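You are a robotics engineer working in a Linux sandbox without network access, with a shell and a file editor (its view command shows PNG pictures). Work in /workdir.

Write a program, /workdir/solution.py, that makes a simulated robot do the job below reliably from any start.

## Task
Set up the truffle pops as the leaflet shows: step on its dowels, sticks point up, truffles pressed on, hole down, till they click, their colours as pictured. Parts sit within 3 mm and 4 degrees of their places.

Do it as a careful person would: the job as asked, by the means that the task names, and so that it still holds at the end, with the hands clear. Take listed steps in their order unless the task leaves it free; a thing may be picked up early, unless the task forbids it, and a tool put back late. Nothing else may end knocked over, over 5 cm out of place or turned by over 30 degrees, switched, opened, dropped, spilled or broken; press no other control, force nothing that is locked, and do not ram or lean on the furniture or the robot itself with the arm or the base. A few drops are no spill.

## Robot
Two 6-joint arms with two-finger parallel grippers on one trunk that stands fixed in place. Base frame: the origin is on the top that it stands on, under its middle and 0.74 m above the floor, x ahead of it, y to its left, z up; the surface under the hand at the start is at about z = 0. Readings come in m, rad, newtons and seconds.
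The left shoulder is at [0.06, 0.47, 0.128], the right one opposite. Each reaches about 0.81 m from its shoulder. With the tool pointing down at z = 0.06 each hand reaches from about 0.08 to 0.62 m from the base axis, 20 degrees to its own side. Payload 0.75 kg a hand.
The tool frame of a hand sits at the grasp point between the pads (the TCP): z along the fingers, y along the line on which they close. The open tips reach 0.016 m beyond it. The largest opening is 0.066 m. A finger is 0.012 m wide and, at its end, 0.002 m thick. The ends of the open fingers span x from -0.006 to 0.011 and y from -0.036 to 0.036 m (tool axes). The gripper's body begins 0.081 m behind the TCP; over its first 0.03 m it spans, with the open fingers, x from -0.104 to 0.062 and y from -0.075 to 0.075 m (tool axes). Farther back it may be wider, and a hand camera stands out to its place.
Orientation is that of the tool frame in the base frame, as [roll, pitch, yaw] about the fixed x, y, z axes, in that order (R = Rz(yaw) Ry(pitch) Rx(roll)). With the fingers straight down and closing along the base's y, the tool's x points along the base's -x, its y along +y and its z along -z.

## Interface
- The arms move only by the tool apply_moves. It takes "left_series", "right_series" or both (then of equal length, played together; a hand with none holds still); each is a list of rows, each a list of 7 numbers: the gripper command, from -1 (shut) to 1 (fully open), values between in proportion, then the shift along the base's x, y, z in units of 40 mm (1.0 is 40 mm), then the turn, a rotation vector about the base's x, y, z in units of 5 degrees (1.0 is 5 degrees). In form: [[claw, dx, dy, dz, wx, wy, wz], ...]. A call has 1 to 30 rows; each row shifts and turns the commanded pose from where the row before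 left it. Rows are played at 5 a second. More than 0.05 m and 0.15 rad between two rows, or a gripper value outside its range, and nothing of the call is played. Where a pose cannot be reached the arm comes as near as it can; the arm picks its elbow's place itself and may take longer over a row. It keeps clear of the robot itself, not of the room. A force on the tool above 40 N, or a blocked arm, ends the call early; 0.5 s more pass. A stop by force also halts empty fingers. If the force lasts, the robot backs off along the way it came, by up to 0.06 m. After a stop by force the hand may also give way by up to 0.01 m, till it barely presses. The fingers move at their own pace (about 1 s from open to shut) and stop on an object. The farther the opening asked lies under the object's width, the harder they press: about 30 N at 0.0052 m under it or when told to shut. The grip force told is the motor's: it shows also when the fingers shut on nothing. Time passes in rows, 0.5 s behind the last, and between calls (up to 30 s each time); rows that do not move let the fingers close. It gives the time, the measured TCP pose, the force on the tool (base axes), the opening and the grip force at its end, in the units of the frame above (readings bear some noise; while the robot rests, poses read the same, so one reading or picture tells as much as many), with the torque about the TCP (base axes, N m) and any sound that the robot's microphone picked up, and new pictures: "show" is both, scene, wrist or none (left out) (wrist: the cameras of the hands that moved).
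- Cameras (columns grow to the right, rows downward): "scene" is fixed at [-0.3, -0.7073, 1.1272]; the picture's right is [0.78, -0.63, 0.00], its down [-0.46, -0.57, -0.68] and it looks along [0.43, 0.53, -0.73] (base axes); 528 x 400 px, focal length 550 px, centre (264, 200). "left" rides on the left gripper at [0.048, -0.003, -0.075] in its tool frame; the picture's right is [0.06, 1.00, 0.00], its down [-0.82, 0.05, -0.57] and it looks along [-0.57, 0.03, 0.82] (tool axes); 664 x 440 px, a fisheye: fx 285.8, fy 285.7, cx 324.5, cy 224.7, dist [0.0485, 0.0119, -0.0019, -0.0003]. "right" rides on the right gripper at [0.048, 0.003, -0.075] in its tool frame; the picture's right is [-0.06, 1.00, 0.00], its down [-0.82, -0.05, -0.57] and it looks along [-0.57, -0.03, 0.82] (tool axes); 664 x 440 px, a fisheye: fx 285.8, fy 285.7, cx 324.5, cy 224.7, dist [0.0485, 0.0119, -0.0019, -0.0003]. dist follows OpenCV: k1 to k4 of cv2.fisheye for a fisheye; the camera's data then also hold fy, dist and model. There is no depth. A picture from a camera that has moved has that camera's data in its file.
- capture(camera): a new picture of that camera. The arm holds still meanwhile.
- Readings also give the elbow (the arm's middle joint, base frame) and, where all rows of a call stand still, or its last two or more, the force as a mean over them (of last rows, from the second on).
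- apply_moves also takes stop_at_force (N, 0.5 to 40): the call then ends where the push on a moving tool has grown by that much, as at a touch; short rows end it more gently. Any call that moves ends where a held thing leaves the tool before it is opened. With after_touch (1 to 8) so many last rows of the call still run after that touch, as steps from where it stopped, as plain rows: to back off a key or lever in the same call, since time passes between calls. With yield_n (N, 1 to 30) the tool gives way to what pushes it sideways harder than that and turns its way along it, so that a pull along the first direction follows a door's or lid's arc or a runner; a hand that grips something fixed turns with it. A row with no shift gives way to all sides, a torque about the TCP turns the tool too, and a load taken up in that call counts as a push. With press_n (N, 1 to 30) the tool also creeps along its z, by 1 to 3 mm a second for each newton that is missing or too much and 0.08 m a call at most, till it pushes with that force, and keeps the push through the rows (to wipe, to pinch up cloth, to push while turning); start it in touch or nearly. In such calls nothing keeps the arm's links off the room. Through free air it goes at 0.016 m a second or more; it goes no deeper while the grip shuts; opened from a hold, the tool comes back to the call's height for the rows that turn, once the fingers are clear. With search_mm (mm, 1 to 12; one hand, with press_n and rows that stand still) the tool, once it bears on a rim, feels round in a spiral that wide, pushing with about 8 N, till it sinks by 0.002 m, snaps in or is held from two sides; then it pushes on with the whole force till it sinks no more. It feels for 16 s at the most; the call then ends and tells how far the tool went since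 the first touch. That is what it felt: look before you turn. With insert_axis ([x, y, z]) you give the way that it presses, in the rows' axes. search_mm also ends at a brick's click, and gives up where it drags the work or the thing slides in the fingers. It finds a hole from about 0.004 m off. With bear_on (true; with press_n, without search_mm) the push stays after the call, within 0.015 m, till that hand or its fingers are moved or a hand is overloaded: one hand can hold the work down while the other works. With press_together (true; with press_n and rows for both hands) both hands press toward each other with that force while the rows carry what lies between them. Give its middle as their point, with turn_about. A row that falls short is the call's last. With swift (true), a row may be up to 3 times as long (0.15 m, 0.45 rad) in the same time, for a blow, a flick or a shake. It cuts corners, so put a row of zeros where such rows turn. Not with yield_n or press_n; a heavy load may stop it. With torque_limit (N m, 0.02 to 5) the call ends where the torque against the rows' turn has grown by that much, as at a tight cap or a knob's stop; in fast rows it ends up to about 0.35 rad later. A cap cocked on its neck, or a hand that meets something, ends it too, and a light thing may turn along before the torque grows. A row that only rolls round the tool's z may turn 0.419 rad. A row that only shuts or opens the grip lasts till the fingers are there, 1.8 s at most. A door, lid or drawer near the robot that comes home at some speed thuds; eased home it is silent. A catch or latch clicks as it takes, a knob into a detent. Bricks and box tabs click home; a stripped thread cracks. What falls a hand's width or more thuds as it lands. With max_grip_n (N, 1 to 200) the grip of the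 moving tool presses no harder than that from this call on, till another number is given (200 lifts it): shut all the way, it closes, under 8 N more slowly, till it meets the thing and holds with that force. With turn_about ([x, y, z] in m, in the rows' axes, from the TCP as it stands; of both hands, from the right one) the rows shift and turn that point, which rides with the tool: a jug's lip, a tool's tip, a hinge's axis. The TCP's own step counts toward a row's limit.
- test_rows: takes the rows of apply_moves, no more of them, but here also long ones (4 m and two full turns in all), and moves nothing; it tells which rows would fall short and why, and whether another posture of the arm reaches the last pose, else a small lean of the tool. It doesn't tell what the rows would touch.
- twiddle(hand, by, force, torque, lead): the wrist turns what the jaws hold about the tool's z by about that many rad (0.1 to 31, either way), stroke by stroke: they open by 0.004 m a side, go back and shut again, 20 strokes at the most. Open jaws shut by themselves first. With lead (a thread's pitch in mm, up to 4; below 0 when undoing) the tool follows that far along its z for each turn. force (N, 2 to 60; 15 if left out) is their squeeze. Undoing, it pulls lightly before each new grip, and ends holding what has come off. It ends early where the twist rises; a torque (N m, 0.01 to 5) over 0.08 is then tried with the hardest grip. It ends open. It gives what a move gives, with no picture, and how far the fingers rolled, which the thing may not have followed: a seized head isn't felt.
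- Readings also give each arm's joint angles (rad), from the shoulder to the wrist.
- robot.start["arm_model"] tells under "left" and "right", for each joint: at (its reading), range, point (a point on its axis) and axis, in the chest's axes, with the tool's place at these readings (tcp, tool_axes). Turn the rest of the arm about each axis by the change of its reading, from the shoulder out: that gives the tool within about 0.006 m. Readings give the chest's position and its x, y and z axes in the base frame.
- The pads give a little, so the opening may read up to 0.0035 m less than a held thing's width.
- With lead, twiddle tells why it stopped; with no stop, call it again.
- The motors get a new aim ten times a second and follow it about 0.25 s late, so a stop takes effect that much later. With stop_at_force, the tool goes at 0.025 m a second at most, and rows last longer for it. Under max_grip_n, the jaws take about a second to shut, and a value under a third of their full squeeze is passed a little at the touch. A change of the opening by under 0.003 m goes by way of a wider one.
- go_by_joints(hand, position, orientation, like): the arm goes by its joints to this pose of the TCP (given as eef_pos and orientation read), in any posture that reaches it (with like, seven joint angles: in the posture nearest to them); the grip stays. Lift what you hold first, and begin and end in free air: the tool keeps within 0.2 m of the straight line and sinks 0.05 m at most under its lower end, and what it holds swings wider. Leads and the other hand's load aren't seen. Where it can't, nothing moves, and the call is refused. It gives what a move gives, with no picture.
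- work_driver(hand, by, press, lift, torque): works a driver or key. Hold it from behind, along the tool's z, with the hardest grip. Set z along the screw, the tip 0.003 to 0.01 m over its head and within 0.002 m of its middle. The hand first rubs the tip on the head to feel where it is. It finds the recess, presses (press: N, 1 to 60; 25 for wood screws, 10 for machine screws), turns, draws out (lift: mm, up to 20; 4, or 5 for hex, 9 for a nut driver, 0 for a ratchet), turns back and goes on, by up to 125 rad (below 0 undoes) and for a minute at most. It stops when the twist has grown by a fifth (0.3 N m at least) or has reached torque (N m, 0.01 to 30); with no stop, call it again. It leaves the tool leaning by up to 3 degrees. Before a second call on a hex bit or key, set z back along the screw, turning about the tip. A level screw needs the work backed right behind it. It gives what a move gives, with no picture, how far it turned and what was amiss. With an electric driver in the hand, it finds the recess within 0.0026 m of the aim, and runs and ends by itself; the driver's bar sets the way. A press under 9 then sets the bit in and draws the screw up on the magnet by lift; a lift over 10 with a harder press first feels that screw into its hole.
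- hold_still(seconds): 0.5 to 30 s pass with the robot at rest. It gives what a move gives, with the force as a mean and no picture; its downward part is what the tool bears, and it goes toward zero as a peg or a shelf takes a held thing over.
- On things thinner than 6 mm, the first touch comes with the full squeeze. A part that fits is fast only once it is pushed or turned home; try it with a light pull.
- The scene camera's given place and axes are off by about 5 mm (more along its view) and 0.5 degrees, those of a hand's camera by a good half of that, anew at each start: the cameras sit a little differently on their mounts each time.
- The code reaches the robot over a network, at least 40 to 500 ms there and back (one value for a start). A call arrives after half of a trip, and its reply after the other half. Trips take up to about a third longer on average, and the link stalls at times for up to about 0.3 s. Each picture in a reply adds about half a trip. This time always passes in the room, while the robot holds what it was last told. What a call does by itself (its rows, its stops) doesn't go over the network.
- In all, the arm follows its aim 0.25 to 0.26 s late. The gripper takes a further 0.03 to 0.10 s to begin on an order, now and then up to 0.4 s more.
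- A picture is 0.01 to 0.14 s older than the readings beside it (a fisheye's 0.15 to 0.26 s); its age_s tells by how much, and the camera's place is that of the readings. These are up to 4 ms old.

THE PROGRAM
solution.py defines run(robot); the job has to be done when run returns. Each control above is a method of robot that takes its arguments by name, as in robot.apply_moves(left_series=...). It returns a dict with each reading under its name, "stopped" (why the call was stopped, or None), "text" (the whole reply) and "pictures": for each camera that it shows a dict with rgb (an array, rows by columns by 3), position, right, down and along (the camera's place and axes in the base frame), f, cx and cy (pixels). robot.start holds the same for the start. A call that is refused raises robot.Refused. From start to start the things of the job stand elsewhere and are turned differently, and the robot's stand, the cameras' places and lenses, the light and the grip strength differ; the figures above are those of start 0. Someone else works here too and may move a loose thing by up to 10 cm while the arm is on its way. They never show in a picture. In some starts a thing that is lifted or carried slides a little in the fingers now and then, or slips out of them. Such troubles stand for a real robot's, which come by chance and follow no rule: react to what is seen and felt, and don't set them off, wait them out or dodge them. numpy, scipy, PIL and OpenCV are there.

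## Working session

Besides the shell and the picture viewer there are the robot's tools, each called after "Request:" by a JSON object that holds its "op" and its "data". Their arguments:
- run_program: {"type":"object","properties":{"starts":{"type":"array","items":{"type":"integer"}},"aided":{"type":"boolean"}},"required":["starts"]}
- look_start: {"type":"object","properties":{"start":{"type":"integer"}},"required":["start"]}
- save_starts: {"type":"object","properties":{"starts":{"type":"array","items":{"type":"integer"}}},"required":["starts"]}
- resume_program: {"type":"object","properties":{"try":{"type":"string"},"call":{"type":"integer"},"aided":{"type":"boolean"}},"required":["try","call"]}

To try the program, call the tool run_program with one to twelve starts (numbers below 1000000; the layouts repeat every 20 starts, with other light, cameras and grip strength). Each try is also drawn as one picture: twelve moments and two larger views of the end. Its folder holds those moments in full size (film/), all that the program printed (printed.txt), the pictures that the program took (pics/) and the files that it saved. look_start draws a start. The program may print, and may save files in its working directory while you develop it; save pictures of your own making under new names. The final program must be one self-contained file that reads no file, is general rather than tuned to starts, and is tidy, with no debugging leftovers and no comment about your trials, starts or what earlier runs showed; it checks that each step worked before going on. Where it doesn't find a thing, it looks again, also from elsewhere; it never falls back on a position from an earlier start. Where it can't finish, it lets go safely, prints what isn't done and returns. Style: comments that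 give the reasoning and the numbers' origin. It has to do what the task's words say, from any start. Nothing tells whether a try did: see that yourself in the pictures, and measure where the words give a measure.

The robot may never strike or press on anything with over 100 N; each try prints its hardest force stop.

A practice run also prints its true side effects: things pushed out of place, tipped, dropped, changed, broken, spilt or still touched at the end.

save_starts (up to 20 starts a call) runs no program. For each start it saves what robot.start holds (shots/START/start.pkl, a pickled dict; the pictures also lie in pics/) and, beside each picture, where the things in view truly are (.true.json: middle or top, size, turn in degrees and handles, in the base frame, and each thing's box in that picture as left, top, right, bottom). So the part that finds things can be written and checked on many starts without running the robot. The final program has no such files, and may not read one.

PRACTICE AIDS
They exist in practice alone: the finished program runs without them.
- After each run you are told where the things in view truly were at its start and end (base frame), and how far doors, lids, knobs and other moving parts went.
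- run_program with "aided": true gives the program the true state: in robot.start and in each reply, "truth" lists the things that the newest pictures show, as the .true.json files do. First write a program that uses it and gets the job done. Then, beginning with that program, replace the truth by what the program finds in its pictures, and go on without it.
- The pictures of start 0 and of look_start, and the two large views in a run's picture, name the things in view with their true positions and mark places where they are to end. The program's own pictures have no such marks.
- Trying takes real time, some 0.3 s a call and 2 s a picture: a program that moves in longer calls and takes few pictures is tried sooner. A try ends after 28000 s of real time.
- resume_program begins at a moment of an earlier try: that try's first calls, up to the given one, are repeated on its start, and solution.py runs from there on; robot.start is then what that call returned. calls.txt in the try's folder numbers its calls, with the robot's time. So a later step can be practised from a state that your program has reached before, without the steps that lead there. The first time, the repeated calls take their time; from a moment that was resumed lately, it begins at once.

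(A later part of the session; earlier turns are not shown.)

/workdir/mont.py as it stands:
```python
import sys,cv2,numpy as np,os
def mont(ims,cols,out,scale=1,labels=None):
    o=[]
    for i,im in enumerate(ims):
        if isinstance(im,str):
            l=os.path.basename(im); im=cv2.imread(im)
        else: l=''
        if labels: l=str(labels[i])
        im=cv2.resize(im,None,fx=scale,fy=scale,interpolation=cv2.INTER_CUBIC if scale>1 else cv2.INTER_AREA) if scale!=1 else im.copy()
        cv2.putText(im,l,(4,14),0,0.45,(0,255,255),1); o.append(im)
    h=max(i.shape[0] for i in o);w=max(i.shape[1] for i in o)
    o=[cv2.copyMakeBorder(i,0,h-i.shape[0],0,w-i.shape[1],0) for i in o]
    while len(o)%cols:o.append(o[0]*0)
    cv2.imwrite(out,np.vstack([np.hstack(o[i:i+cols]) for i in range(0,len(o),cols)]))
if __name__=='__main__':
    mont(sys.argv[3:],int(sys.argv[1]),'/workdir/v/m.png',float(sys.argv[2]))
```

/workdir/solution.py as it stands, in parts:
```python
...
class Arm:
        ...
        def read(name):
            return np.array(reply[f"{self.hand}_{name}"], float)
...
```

View /workdir/v/m.png

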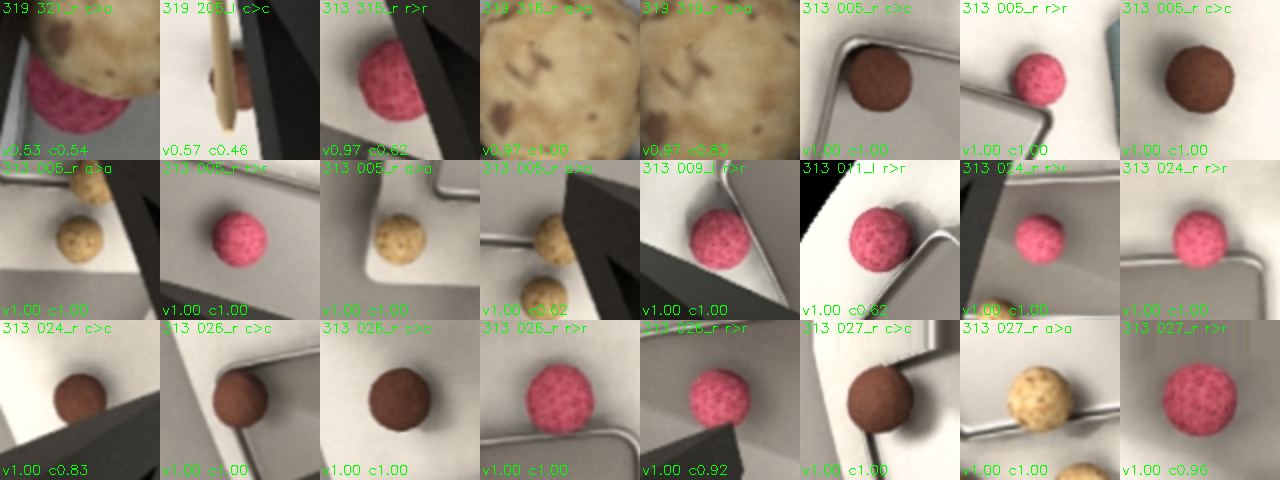

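```bash
cd /workdir && cmp solution.py final_036.py && python3 - <<'E'
import ast,re,collections
s=open('solution.py').read();t=ast.parse(s)
use=collections.Counter([n.id for n in ast.walk(t) if isinstance(n,ast.Name) and isinstance(n.ctx,ast.Load)]+[n.attr for n in ast.walk(t) if isinstance(n,ast.Attribute) and isinstance(n.ctx,ast.Load)])
defs={n.name for n in ast.walk(t) if isinstance(n,(ast.FunctionDef,ast.ClassDef))}|{n.id for n in ast.walk(t) if isinstance(n,ast.Name) and isinstance(n.ctx,ast.Store)}|{n.attr for n in ast.walk(t) if isinstance(n,ast.Attribute) and isinstance(n.ctx,ast.Store)}
print('unused',sorted(d for d in defs if not use[d]))
print([l for l in s.splitlines() if 'print(' in l])
E
```

```text
unused ['_', 'run']
['            print(f"The {arm.load.kind} has slipped out of the {arm.hand} hand.")', '            print(f"Setback: {setback}.")', '            print(f"Setback: {setback}.")', '    print("Not done: " + "; ".join(flaws) + "." if flaws else "The truffle pops are set up.")']
```

Request:
{"op": "run_program", "data": {"starts": [320,322,323,324,325,326,328,329]}}

```text
start 320: the program ran to its end; ended at 1229 s after 500 calls; force stops 0; side effects: none; picture: runs/037_start320/film.png
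truly, at the start (base frame, m): pop stand middle [0.2, 0.093, 0.034], turned -141.0 degrees; upper step middle [0.461, 0.28, 0.029], turned 89.0 degrees; pop stick middle [0.309, 0.363, 0.07], turned -90.0 degrees; pop stick middle [0.309, 0.321, 0.07], turned -90.0 degrees; pop stick middle [0.309, 0.279, 0.07], turned -90.0 degrees; pop stick middle [0.309, 0.237, 0.07], turned -90.0 degrees; pop stick middle [0.359, 0.363, 0.07], turned -90.0 degrees; pop stick middle [0.359, 0.321, 0.07], turned -90.0 degrees; pop stick middle [0.359, 0.279, 0.07], turned -90.0 degrees; pop stick middle [0.359, 0.237, 0.07], turned -90.0 degrees; raspberry truffle middle [0.365, -0.386, 0.015], turned -128.0 degrees; cocoa truffle middle [0.254, -0.232, 0.03], turned -154.0 degrees; almond truffle middle [0.401, -0.022, 0.029], turned 13.0 degrees; raspberry truffle middle [0.395, 0.052, 0.029], turned -178.0 degrees; almond truffle middle [0.445, -0.147, 0.029], turned -86.0 degrees; raspberry truffle middle [0.381, -0.154, 0.033], turned 136.0 degrees
truly, at the end (base frame, m): pop stand middle [0.2, 0.093, 0.034], turned -141.0 degrees; upper step middle [0.218, 0.07, 0.055], turned 39.0 degrees; pop stick middle [0.24, 0.086, 0.102], turned -82.0 degrees; pop stick middle [0.12, 0.065, 0.072], turned -140.0 degrees; pop stick middle [0.204, 0.134, 0.072], turned -142.0 degrees; pop stick middle [0.159, 0.098, 0.072], turned -96.0 degrees; pop stick middle [0.199, 0.053, 0.102], turned -76.0 degrees; pop stick middle [0.157, 0.019, 0.102], turned -92.0 degrees; raspberry truffle middle [0.12, 0.066, 0.121], turned -166.0 degrees; cocoa truffle middle [0.201, 0.052, 0.151], turned -83.0 degrees; almond truffle middle [0.285, 0.121, 0.151], turned 22.0 degrees; raspberry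 truffle middle [0.241, 0.084, 0.151], turned 115.0 degrees; almond truffle middle [0.16, 0.019, 0.151], turned -62.0 degrees; raspberry truffle middle [0.246, 0.163, 0.121], turned -165.0 degrees; cocoa truffle middle [0.205, 0.135, 0.121], turned -130.0 degrees; almond truffle middle [0.157, 0.098, 0.121], turned 105.0 degrees
Setback: the truffle has turned in the fingers.
The truffle pops are set up.

start 322: the program ran to its end; ended at 1248 s after 480 calls; force stops 0; side effects: none; picture: runs/037_start322/film.png
truly, at the start (base frame, m): pop stand middle [0.165, 0.086, 0.034], turned 101.0 degrees; upper step middle [0.384, 0.057, 0.029], turned -90.0 degrees; pop stick middle [0.304, 0.36, 0.07], turned -90.0 degrees; pop stick middle [0.304, 0.318, 0.07], turned -90.0 degrees; pop stick middle [0.304, 0.276, 0.07], turned -90.0 degrees; pop stick middle [0.304, 0.234, 0.07], turned -90.0 degrees; pop stick middle [0.354, 0.36, 0.07], turned -90.0 degrees; pop stick middle [0.354, 0.318, 0.07], turned -90.0 degrees; pop stick middle [0.354, 0.276, 0.07], turned -90.0 degrees; pop stick middle [0.354, 0.234, 0.07], turned -90.0 degrees; raspberry truffle middle [0.318, 0.13, 0.029], turned -83.0 degrees; cocoa truffle middle [0.471, -0.195, 0.029], turned -165.0 degrees; almond truffle middle [0.196, -0.219, 0.029], turned 51.0 degrees; raspberry truffle middle [0.297, -0.312, 0.033], turned -71.0 degrees; almond truffle middle [0.455, -0.288, 0.029], turned 159.0 degrees; raspberry truffle middle [0.201, -0.434, 0.015], turned 172.0 degrees
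truly, at the end (base frame, m): pop stand middle [0.164, 0.086, 0.034], turned 101.0 degrees; upper step middle [0.136, 0.081, 0.055], turned -80.0 degrees; pop stick middle [0.119, 0.161, 0.102], turned -149.0 degrees; pop stick middle [0.129, 0.108, 0.102], turned -89.0 degrees; pop stick middle [0.209, 0.011, 0.072], turned -112.0 degrees; pop stick middle [0.196, 0.065, 0.072], turned -119.0 degrees; pop stick middle [0.176, 0.172, 0.072], turned -142.0 degrees; pop stick middle [0.186, 0.118, 0.072], turned -92.0 degrees; pop stick middle [0.139, 0.054, 0.102], turned -92.0 degrees; pop stick middle [0.148, 0.001, 0.102], turned -87.0 degrees; raspberry truffle middle [0.136, 0.054, 0.151], turned -131.0 degrees; cocoa truffle middle [0.126, 0.108, 0.151], turned -61.0 degrees; almond truffle middle [0.146, 0.002, 0.151], turned 127.0 degrees; raspberry truffle middle [0.21, 0.01, 0.122], turned 89.0 degrees; almond truffle middle [0.184, 0.118, 0.121], turned 50.0 degrees; raspberry truffle middle [0.174, 0.173, 0.121], turned 10.0 degrees
Setback: the raspberry truffle isn't where it was.
The truffle pops are set up.

start 323: the program ran to its end; ended at 1716 s after 702 calls; force stops 0; side effects: none; picture: runs/037_start323/film.png
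truly, at the start (base frame, m): pop stand middle [0.175, 0.106, 0.034], turned -135.0 degrees; upper step middle [0.416, 0.197, 0.029], turned 94.0 degrees; pop stick middle [0.304, 0.413, 0.07], turned -91.0 degrees; pop stick middle [0.304, 0.371, 0.07], turned -91.0 degrees; pop stick middle [0.303, 0.329, 0.07], turned -91.0 degrees; pop stick middle [0.303, 0.287, 0.07], turned -91.0 degrees; pop stick middle [0.354, 0.412, 0.07], turned -91.0 degrees; pop stick middle [0.354, 0.37, 0.07], turned -91.0 degrees; pop stick middle [0.353, 0.328, 0.07], turned -91.0 degrees; pop stick middle [0.353, 0.286, 0.07], turned -91.0 degrees; raspberry truffle middle [0.24, -0.163, 0.029], turned -47.0 degrees; cocoa truffle middle [0.432, -0.217, 0.029], turned 52.0 degrees; almond truffle middle [0.291, -0.346, 0.015], turned -175.0 degrees; raspberry truffle middle [0.408, -0.309, 0.029], turned -153.0 degrees; almond truffle middle [0.213, -0.268, 0.029], turned 20.0 degrees; raspberry truffle middle [0.293, -0.071, 0.033], turned 51.0 degrees
truly, at the end (base frame, m): pop stand middle [0.175, 0.106, 0.034], turned -135.0 degrees; upper step middle [0.196, 0.085, 0.055], turned 45.0 degrees; pop stick middle [0.254, 0.141, 0.102], turned -134.0 degrees; pop stick middle [0.216, 0.103, 0.102], turned -73.0 degrees; pop stick middle [0.213, 0.182, 0.072], turned -105.0 degrees; pop stick middle [0.097, 0.069, 0.072], turned -165.0 degrees; pop stick middle [0.137, 0.106, 0.072], turned -150.0 degrees; pop stick middle [0.179, 0.065, 0.102], turned -96.0 degrees; pop stick middle [0.141, 0.027, 0.102], turned -91.0 degrees; raspberry truffle middle [0.214, 0.18, 0.121], turned -9.0 degrees; cocoa truffle middle [0.178, 0.145, 0.121], turned 174.0 degrees; almond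 truffle middle [0.138, 0.104, 0.121], turned 74.0 degrees; raspberry truffle middle [0.096, 0.07, 0.121], turned -140.0 degrees; almond truffle middle [0.143, 0.027, 0.151], turned 22.0 degrees; raspberry truffle middle [0.217, 0.101, 0.151], turned 97.0 degrees; cocoa truffle middle [0.18, 0.064, 0.151], turned -144.0 degrees
Setback: the almond truffle isn't where it was.
The truffle pops are set up.

start 324: the program ran to its end; ended at 1076 s after 435 calls; force stops 0; side effects: none; picture: runs/037_start324/film.png
truly, at the start (base frame, m): pop stand middle [0.236, 0.004, 0.034], turned -89.0 degrees; upper step middle [0.432, 0.039, 0.029], turned 96.0 degrees; pop stick middle [0.292, 0.308, 0.07], turned -89.0 degrees; pop stick middle [0.292, 0.266, 0.07], turned -89.0 degrees; pop stick middle [0.293, 0.224, 0.07], turned -89.0 degrees; pop stick middle [0.293, 0.182, 0.07], turned -89.0 degrees; pop stick middle [0.342, 0.308, 0.07], turned -89.0 degrees; pop stick middle [0.342, 0.266, 0.07], turned -89.0 degrees; pop stick middle [0.343, 0.224, 0.07], turned -89.0 degrees; pop stick middle [0.343, 0.182, 0.07], turned -89.0 degrees; raspberry truffle middle [0.209, -0.363, 0.029], turned 103.0 degrees; cocoa truffle middle [0.417, -0.369, 0.03], turned 133.0 degrees; almond truffle middle [0.282, -0.285, 0.033], turned -44.0 degrees; raspberry truffle middle [0.139, 0.01, 0.029], turned -68.0 degrees; almond truffle middle [0.381, -0.508, 0.015], turned -158.0 degrees; raspberry truffle middle [0.469, -0.244, 0.029], turned 101.0 degrees
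truly, at the end (base frame, m): pop stand middle [0.236, 0.004, 0.034], turned -89.0 degrees; upper step middle [0.265, 0.004, 0.055], turned 91.0 degrees; pop stick middle [0.268, -0.076, 0.102], turned -75.0 degrees; pop stick middle [0.267, -0.024, 0.102], turned -104.0 degrees; pop stick middle [0.266, 0.031, 0.102], turned -90.0 degrees; pop stick middle [0.263, 0.087, 0.102], turned -108.0 degrees; pop stick middle [0.21, -0.078, 0.072], turned -119.0 degrees; pop stick middle [0.209, -0.023, 0.072], turned -105.0 degrees; pop stick middle [0.208, 0.084, 0.072], turned -119.0 degrees; raspberry truffle middle [0.211, -0.079, 0.121], turned 14.0 degrees; cocoa truffle middle [0.209, 0.027, 0.121], turned -178.0 degrees; almond truffle middle [0.261, 0.089, 0.151], turned 32.0 degrees; raspberry truffle middle [0.269, 0.031, 0.151], turned -129.0 degrees; almond truffle middle [0.211, -0.021, 0.121], turned 124.0 degrees; raspberry truffle middle [0.21, 0.084, 0.121], turned 149.0 degrees; cocoa truffle middle [0.268, -0.025, 0.151], turned -25.0 degrees
The truffle pops are set up.

start 325: the program ran to its end; ended at 1667 s after 589 calls; force stops 0; side effects: none; picture: runs/037_start325/film.png
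truly, at the start (base frame, m): pop stand middle [0.227, -0.013, 0.033], turned 154.0 degrees; upper step middle [0.424, 0.002, 0.029], turned -91.0 degrees; pop stick middle [0.352, 0.307, 0.07], turned -91.0 degrees; pop stick middle [0.351, 0.265, 0.07], turned -91.0 degrees; pop stick middle [0.35, 0.223, 0.07], turned -91.0 degrees; pop stick middle [0.349, 0.181, 0.07], turned -91.0 degrees; pop stick middle [0.402, 0.305, 0.07], turned -91.0 degrees; pop stick middle [0.401, 0.263, 0.07], turned -91.0 degrees; pop stick middle [0.4, 0.221, 0.07], turned -91.0 degrees; pop stick middle [0.399, 0.179, 0.07], turned -91.0 degrees; raspberry truffle middle [0.474, -0.163, 0.029], turned 39.0 degrees; cocoa truffle middle [0.495, -0.316, 0.029], turned 113.0 degrees; almond truffle middle [0.284, -0.191, 0.03], turned 161.0 degrees; raspberry truffle middle [0.399, -0.475, 0.016], turned 75.0 degrees; almond truffle middle [0.218, -0.142, 0.029], turned -149.0 degrees; raspberry truffle middle [0.355, -0.261, 0.033], turned 142.0 degrees
truly, at the end (base frame, m): pop stand middle [0.227, -0.012, 0.033], turned 154.0 degrees; upper step middle [0.214, -0.038, 0.054], turned -26.0 degrees; pop stick middle [0.284, -0.073, 0.102], turned -147.0 degrees; pop stick middle [0.236, -0.049, 0.101], turned -117.0 degrees; pop stick middle [0.187, -0.026, 0.1], turned -105.0 degrees; pop stick middle [0.139, -0.002, 0.099], turned -131.0 degrees; pop stick middle [0.31, -0.022, 0.072], turned -102.0 degrees; pop stick middle [0.262, 0.002, 0.071], turned -101.0 degrees; pop stick middle [0.213, 0.026, 0.071], turned -102.0 degrees; raspberry truffle middle [0.233, -0.048, 0.151], turned 123.0 degrees; cocoa truffle middle [0.258, 0.002, 0.121], turned 145.0 degrees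; almond truffle middle [0.282, -0.071, 0.151], turned -77.0 degrees; raspberry truffle middle [0.307, -0.023, 0.122], turned 93.0 degrees; almond truffle middle [0.136, 0.0, 0.149], turned -174.0 degrees; raspberry truffle middle [0.162, 0.052, 0.119], turned 174.0 degrees; cocoa truffle middle [0.184, -0.025, 0.15], turned 19.0 degrees
Setback: the raspberry truffle isn't where it was.
The truffle pops are set up.

start 326: the program ran to its end; ended at 971 s after 400 calls; force stops 0; side effects: none; picture: runs/037_start326/film.png
truly, at the start (base frame, m): pop stand middle [0.181, -0.02, 0.034], turned 83.0 degrees; upper step middle [0.382, -0.034, 0.029], turned -90.0 degrees; pop stick middle [0.301, 0.268, 0.07], turned -90.0 degrees; pop stick middle [0.301, 0.226, 0.07], turned -90.0 degrees; pop stick middle [0.301, 0.184, 0.07], turned -90.0 degrees; pop stick middle [0.301, 0.142, 0.07], turned -90.0 degrees; pop stick middle [0.351, 0.269, 0.07], turned -90.0 degrees; pop stick middle [0.351, 0.227, 0.07], turned -90.0 degrees; pop stick middle [0.351, 0.185, 0.07], turned -90.0 degrees; pop stick middle [0.351, 0.143, 0.07], turned -90.0 degrees; raspberry truffle middle [0.324, -0.156, 0.029], turned -124.0 degrees; cocoa truffle middle [0.336, -0.346, 0.033], turned -15.0 degrees; almond truffle middle [0.186, -0.258, 0.029], turned 10.0 degrees; raspberry truffle middle [0.372, -0.445, 0.029], turned 95.0 degrees; almond truffle middle [0.421, -0.176, 0.029], turned 9.0 degrees; raspberry truffle middle [0.219, -0.328, 0.029], turned 74.0 degrees
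truly, at the end (base frame, m): pop stand middle [0.181, -0.02, 0.034], turned 84.0 degrees; upper step middle [0.152, -0.017, 0.055], turned -97.0 degrees; pop stick middle [0.141, -0.097, 0.102], turned -79.0 degrees; pop stick middle [0.151, -0.044, 0.102], turned -126.0 degrees; pop stick middle [0.201, -0.103, 0.072], turned -158.0 degrees; pop stick middle [0.206, -0.049, 0.072], turned -127.0 degrees; pop stick middle [0.212, 0.005, 0.072], turned -113.0 degrees; raspberry truffle middle [0.153, -0.044, 0.151], turned -131.0 degrees; cocoa truffle middle [0.205, -0.047, 0.121], turned 69.0 degrees; almond truffle middle [0.212, 0.007, 0.121], turned 5.0 degrees; raspberry truffle middle [0.202, -0.101, 0.121], turned 132.0 degrees; almond truffle middle [0.158, 0.064, 0.151], turned 34.0 degrees; raspberry truffle middle [0.215, 0.058, 0.121], turned 84.0 degrees; cocoa truffle middle [0.159, 0.012, 0.151], turned 129.0 degrees; almond truffle middle [0.139, -0.097, 0.151], turned 102.0 degrees; chilling tray middle [0.334, -0.302, 0.02], turned -90.0 degrees
The truffle pops are set up.

start 328: the program ran to its end; ended at 1268 s after 478 calls; force stops 0; side effects: none; picture: runs/037_start328/film.png
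truly, at the start (base frame, m): pop stand middle [0.182, 0.135, 0.034], turned 107.0 degrees; upper step middle [0.389, 0.01, 0.029], turned -90.0 degrees; pop stick middle [0.309, 0.313, 0.07], turned -90.0 degrees; pop stick middle [0.309, 0.271, 0.07], turned -90.0 degrees; pop stick middle [0.309, 0.229, 0.07], turned -90.0 degrees; pop stick middle [0.309, 0.187, 0.07], turned -90.0 degrees; pop stick middle [0.359, 0.313, 0.07], turned -90.0 degrees; pop stick middle [0.359, 0.271, 0.07], turned -90.0 degrees; pop stick middle [0.359, 0.229, 0.07], turned -90.0 degrees; pop stick middle [0.359, 0.187, 0.07], turned -90.0 degrees; raspberry truffle middle [0.425, -0.223, 0.029], turned 41.0 degrees; cocoa truffle middle [0.322, -0.118, 0.03], turned 36.0 degrees; almond truffle middle [0.182, -0.117, 0.029], turned -83.0 degrees; raspberry truffle middle [0.332, 0.104, 0.029], turned 128.0 degrees; almond truffle middle [0.341, -0.438, 0.015], turned 110.0 degrees; raspberry truffle middle [0.239, -0.075, 0.029], turned 119.0 degrees
truly, at the end (base frame, m): pop stand middle [0.182, 0.135, 0.034], turned 107.0 degrees; upper step middle [0.154, 0.127, 0.055], turned -73.0 degrees; pop stick middle [0.215, 0.118, 0.072], turned -135.0 degrees; pop stick middle [0.144, 0.153, 0.102], turned -107.0 degrees; pop stick middle [0.128, 0.205, 0.102], turned 124.0 degrees; pop stick middle [0.235, 0.065, 0.072], turned -117.0 degrees; pop stick middle [0.2, 0.169, 0.072], turned -105.0 degrees; pop stick middle [0.16, 0.101, 0.102], turned -86.0 degrees; pop stick middle [0.175, 0.049, 0.102], turned -83.0 degrees; raspberry truffle middle [0.181, 0.221, 0.121], turned 178.0 degrees; cocoa truffle middle [0.141, 0.153, 0.151], turned -101.0 degrees; almond truffle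 middle [0.126, 0.206, 0.151], turned 177.0 degrees; raspberry truffle middle [0.237, 0.064, 0.122], turned -22.0 degrees; almond truffle middle [0.197, 0.169, 0.121], turned -53.0 degrees; raspberry truffle middle [0.157, 0.1, 0.151], turned 122.0 degrees; cocoa truffle middle [0.213, 0.118, 0.121], turned -140.0 degrees
Setback: the raspberry truffle isn't where it was.
The truffle pops are set up.

start 329: the program ran to its end; ended at 1236 s after 483 calls; force stops 0; side effects: none; picture: runs/037_start329/film.png
truly, at the start (base frame, m): pop stand middle [0.239, 0.063, 0.034], turned -175.0 degrees; upper step middle [0.389, 0.11, 0.029], turned -90.0 degrees; pop stick middle [0.309, 0.413, 0.07], turned -90.0 degrees; pop stick middle [0.309, 0.371, 0.07], turned -90.0 degrees; pop stick middle [0.309, 0.329, 0.07], turned -90.0 degrees; pop stick middle [0.309, 0.287, 0.07], turned -90.0 degrees; pop stick middle [0.359, 0.413, 0.07], turned -90.0 degrees; pop stick middle [0.359, 0.371, 0.07], turned -90.0 degrees; pop stick middle [0.359, 0.329, 0.07], turned -90.0 degrees; pop stick middle [0.359, 0.287, 0.07], turned -90.0 degrees; raspberry truffle middle [0.28, -0.302, 0.029], turned 59.0 degrees; cocoa truffle middle [0.194, -0.154, 0.029], turned 123.0 degrees; almond truffle middle [0.21, -0.236, 0.029], turned -41.0 degrees; raspberry truffle middle [0.289, -0.215, 0.033], turned 143.0 degrees; almond truffle middle [0.231, -0.052, 0.029], turned -168.0 degrees; raspberry truffle middle [0.438, -0.116, 0.029], turned 161.0 degrees
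truly, at the end (base frame, m): pop stand middle [0.239, 0.063, 0.034], turned -175.0 degrees; upper step middle [0.242, 0.034, 0.055], turned 4.0 degrees; pop stick middle [0.163, 0.028, 0.102], turned -145.0 degrees; pop stick middle [0.216, 0.033, 0.102], turned -84.0 degrees; pop stick middle [0.318, 0.097, 0.072], turned -85.0 degrees; pop stick middle [0.265, 0.093, 0.072], turned -146.0 degrees; pop stick middle [0.157, 0.084, 0.072], turned -162.0 degrees; pop stick middle [0.211, 0.088, 0.072], turned -84.0 degrees; pop stick middle [0.27, 0.037, 0.102], turned -85.0 degrees; pop stick middle [0.323, 0.042, 0.102], turned -65.0 degrees; raspberry truffle middle [0.159, 0.083, 0.121], turned 37.0 degrees; cocoa truffle middle [0.218, 0.034, 0.151], turned 99.0 degrees; almond truffle middle [0.212, 0.086, 0.121], turned -24.0 degrees; raspberry truffle middle [0.318, 0.094, 0.121], turned 175.0 degrees; almond truffle middle [0.165, 0.028, 0.151], turned 167.0 degrees; raspberry truffle middle [0.271, 0.039, 0.151], turned -166.0 degrees
The truffle pops are set up.
```

```bash
cd /workdir; cmp solution.py final_036.py && cmp solution.py runs/037_start329/solution.py && echo same; cat runs/03[67]_*/printed.txt | sort | uniq -c; echo tries with relook: $(grep -l "isn't where" runs/03[67]_*/printed.txt | wc -l); python3 mont.py 4 0.5 $(for d in runs/037_*; do ls $d/pics/*t.png | sort | tail -1; done)
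```

```text
same
      7 Setback: the almond truffle isn't where it was.
      7 Setback: the raspberry truffle isn't where it was.
      2 Setback: the step isn't where it was.
      1 Setback: the truffle has turned in the fingers.
     20 The truffle pops are set up.
tries with relook: 13
```

View /workdir/v/m.png

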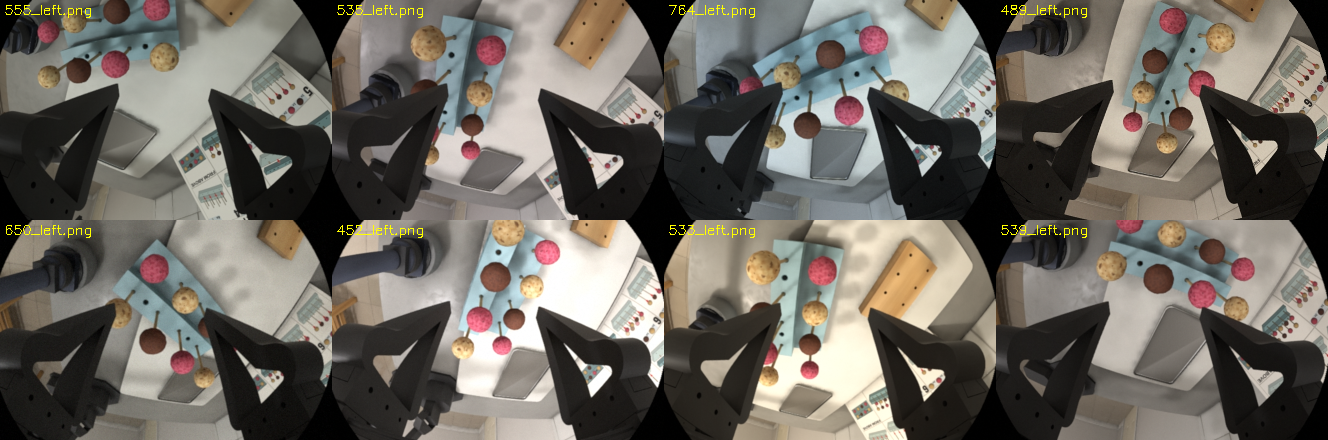

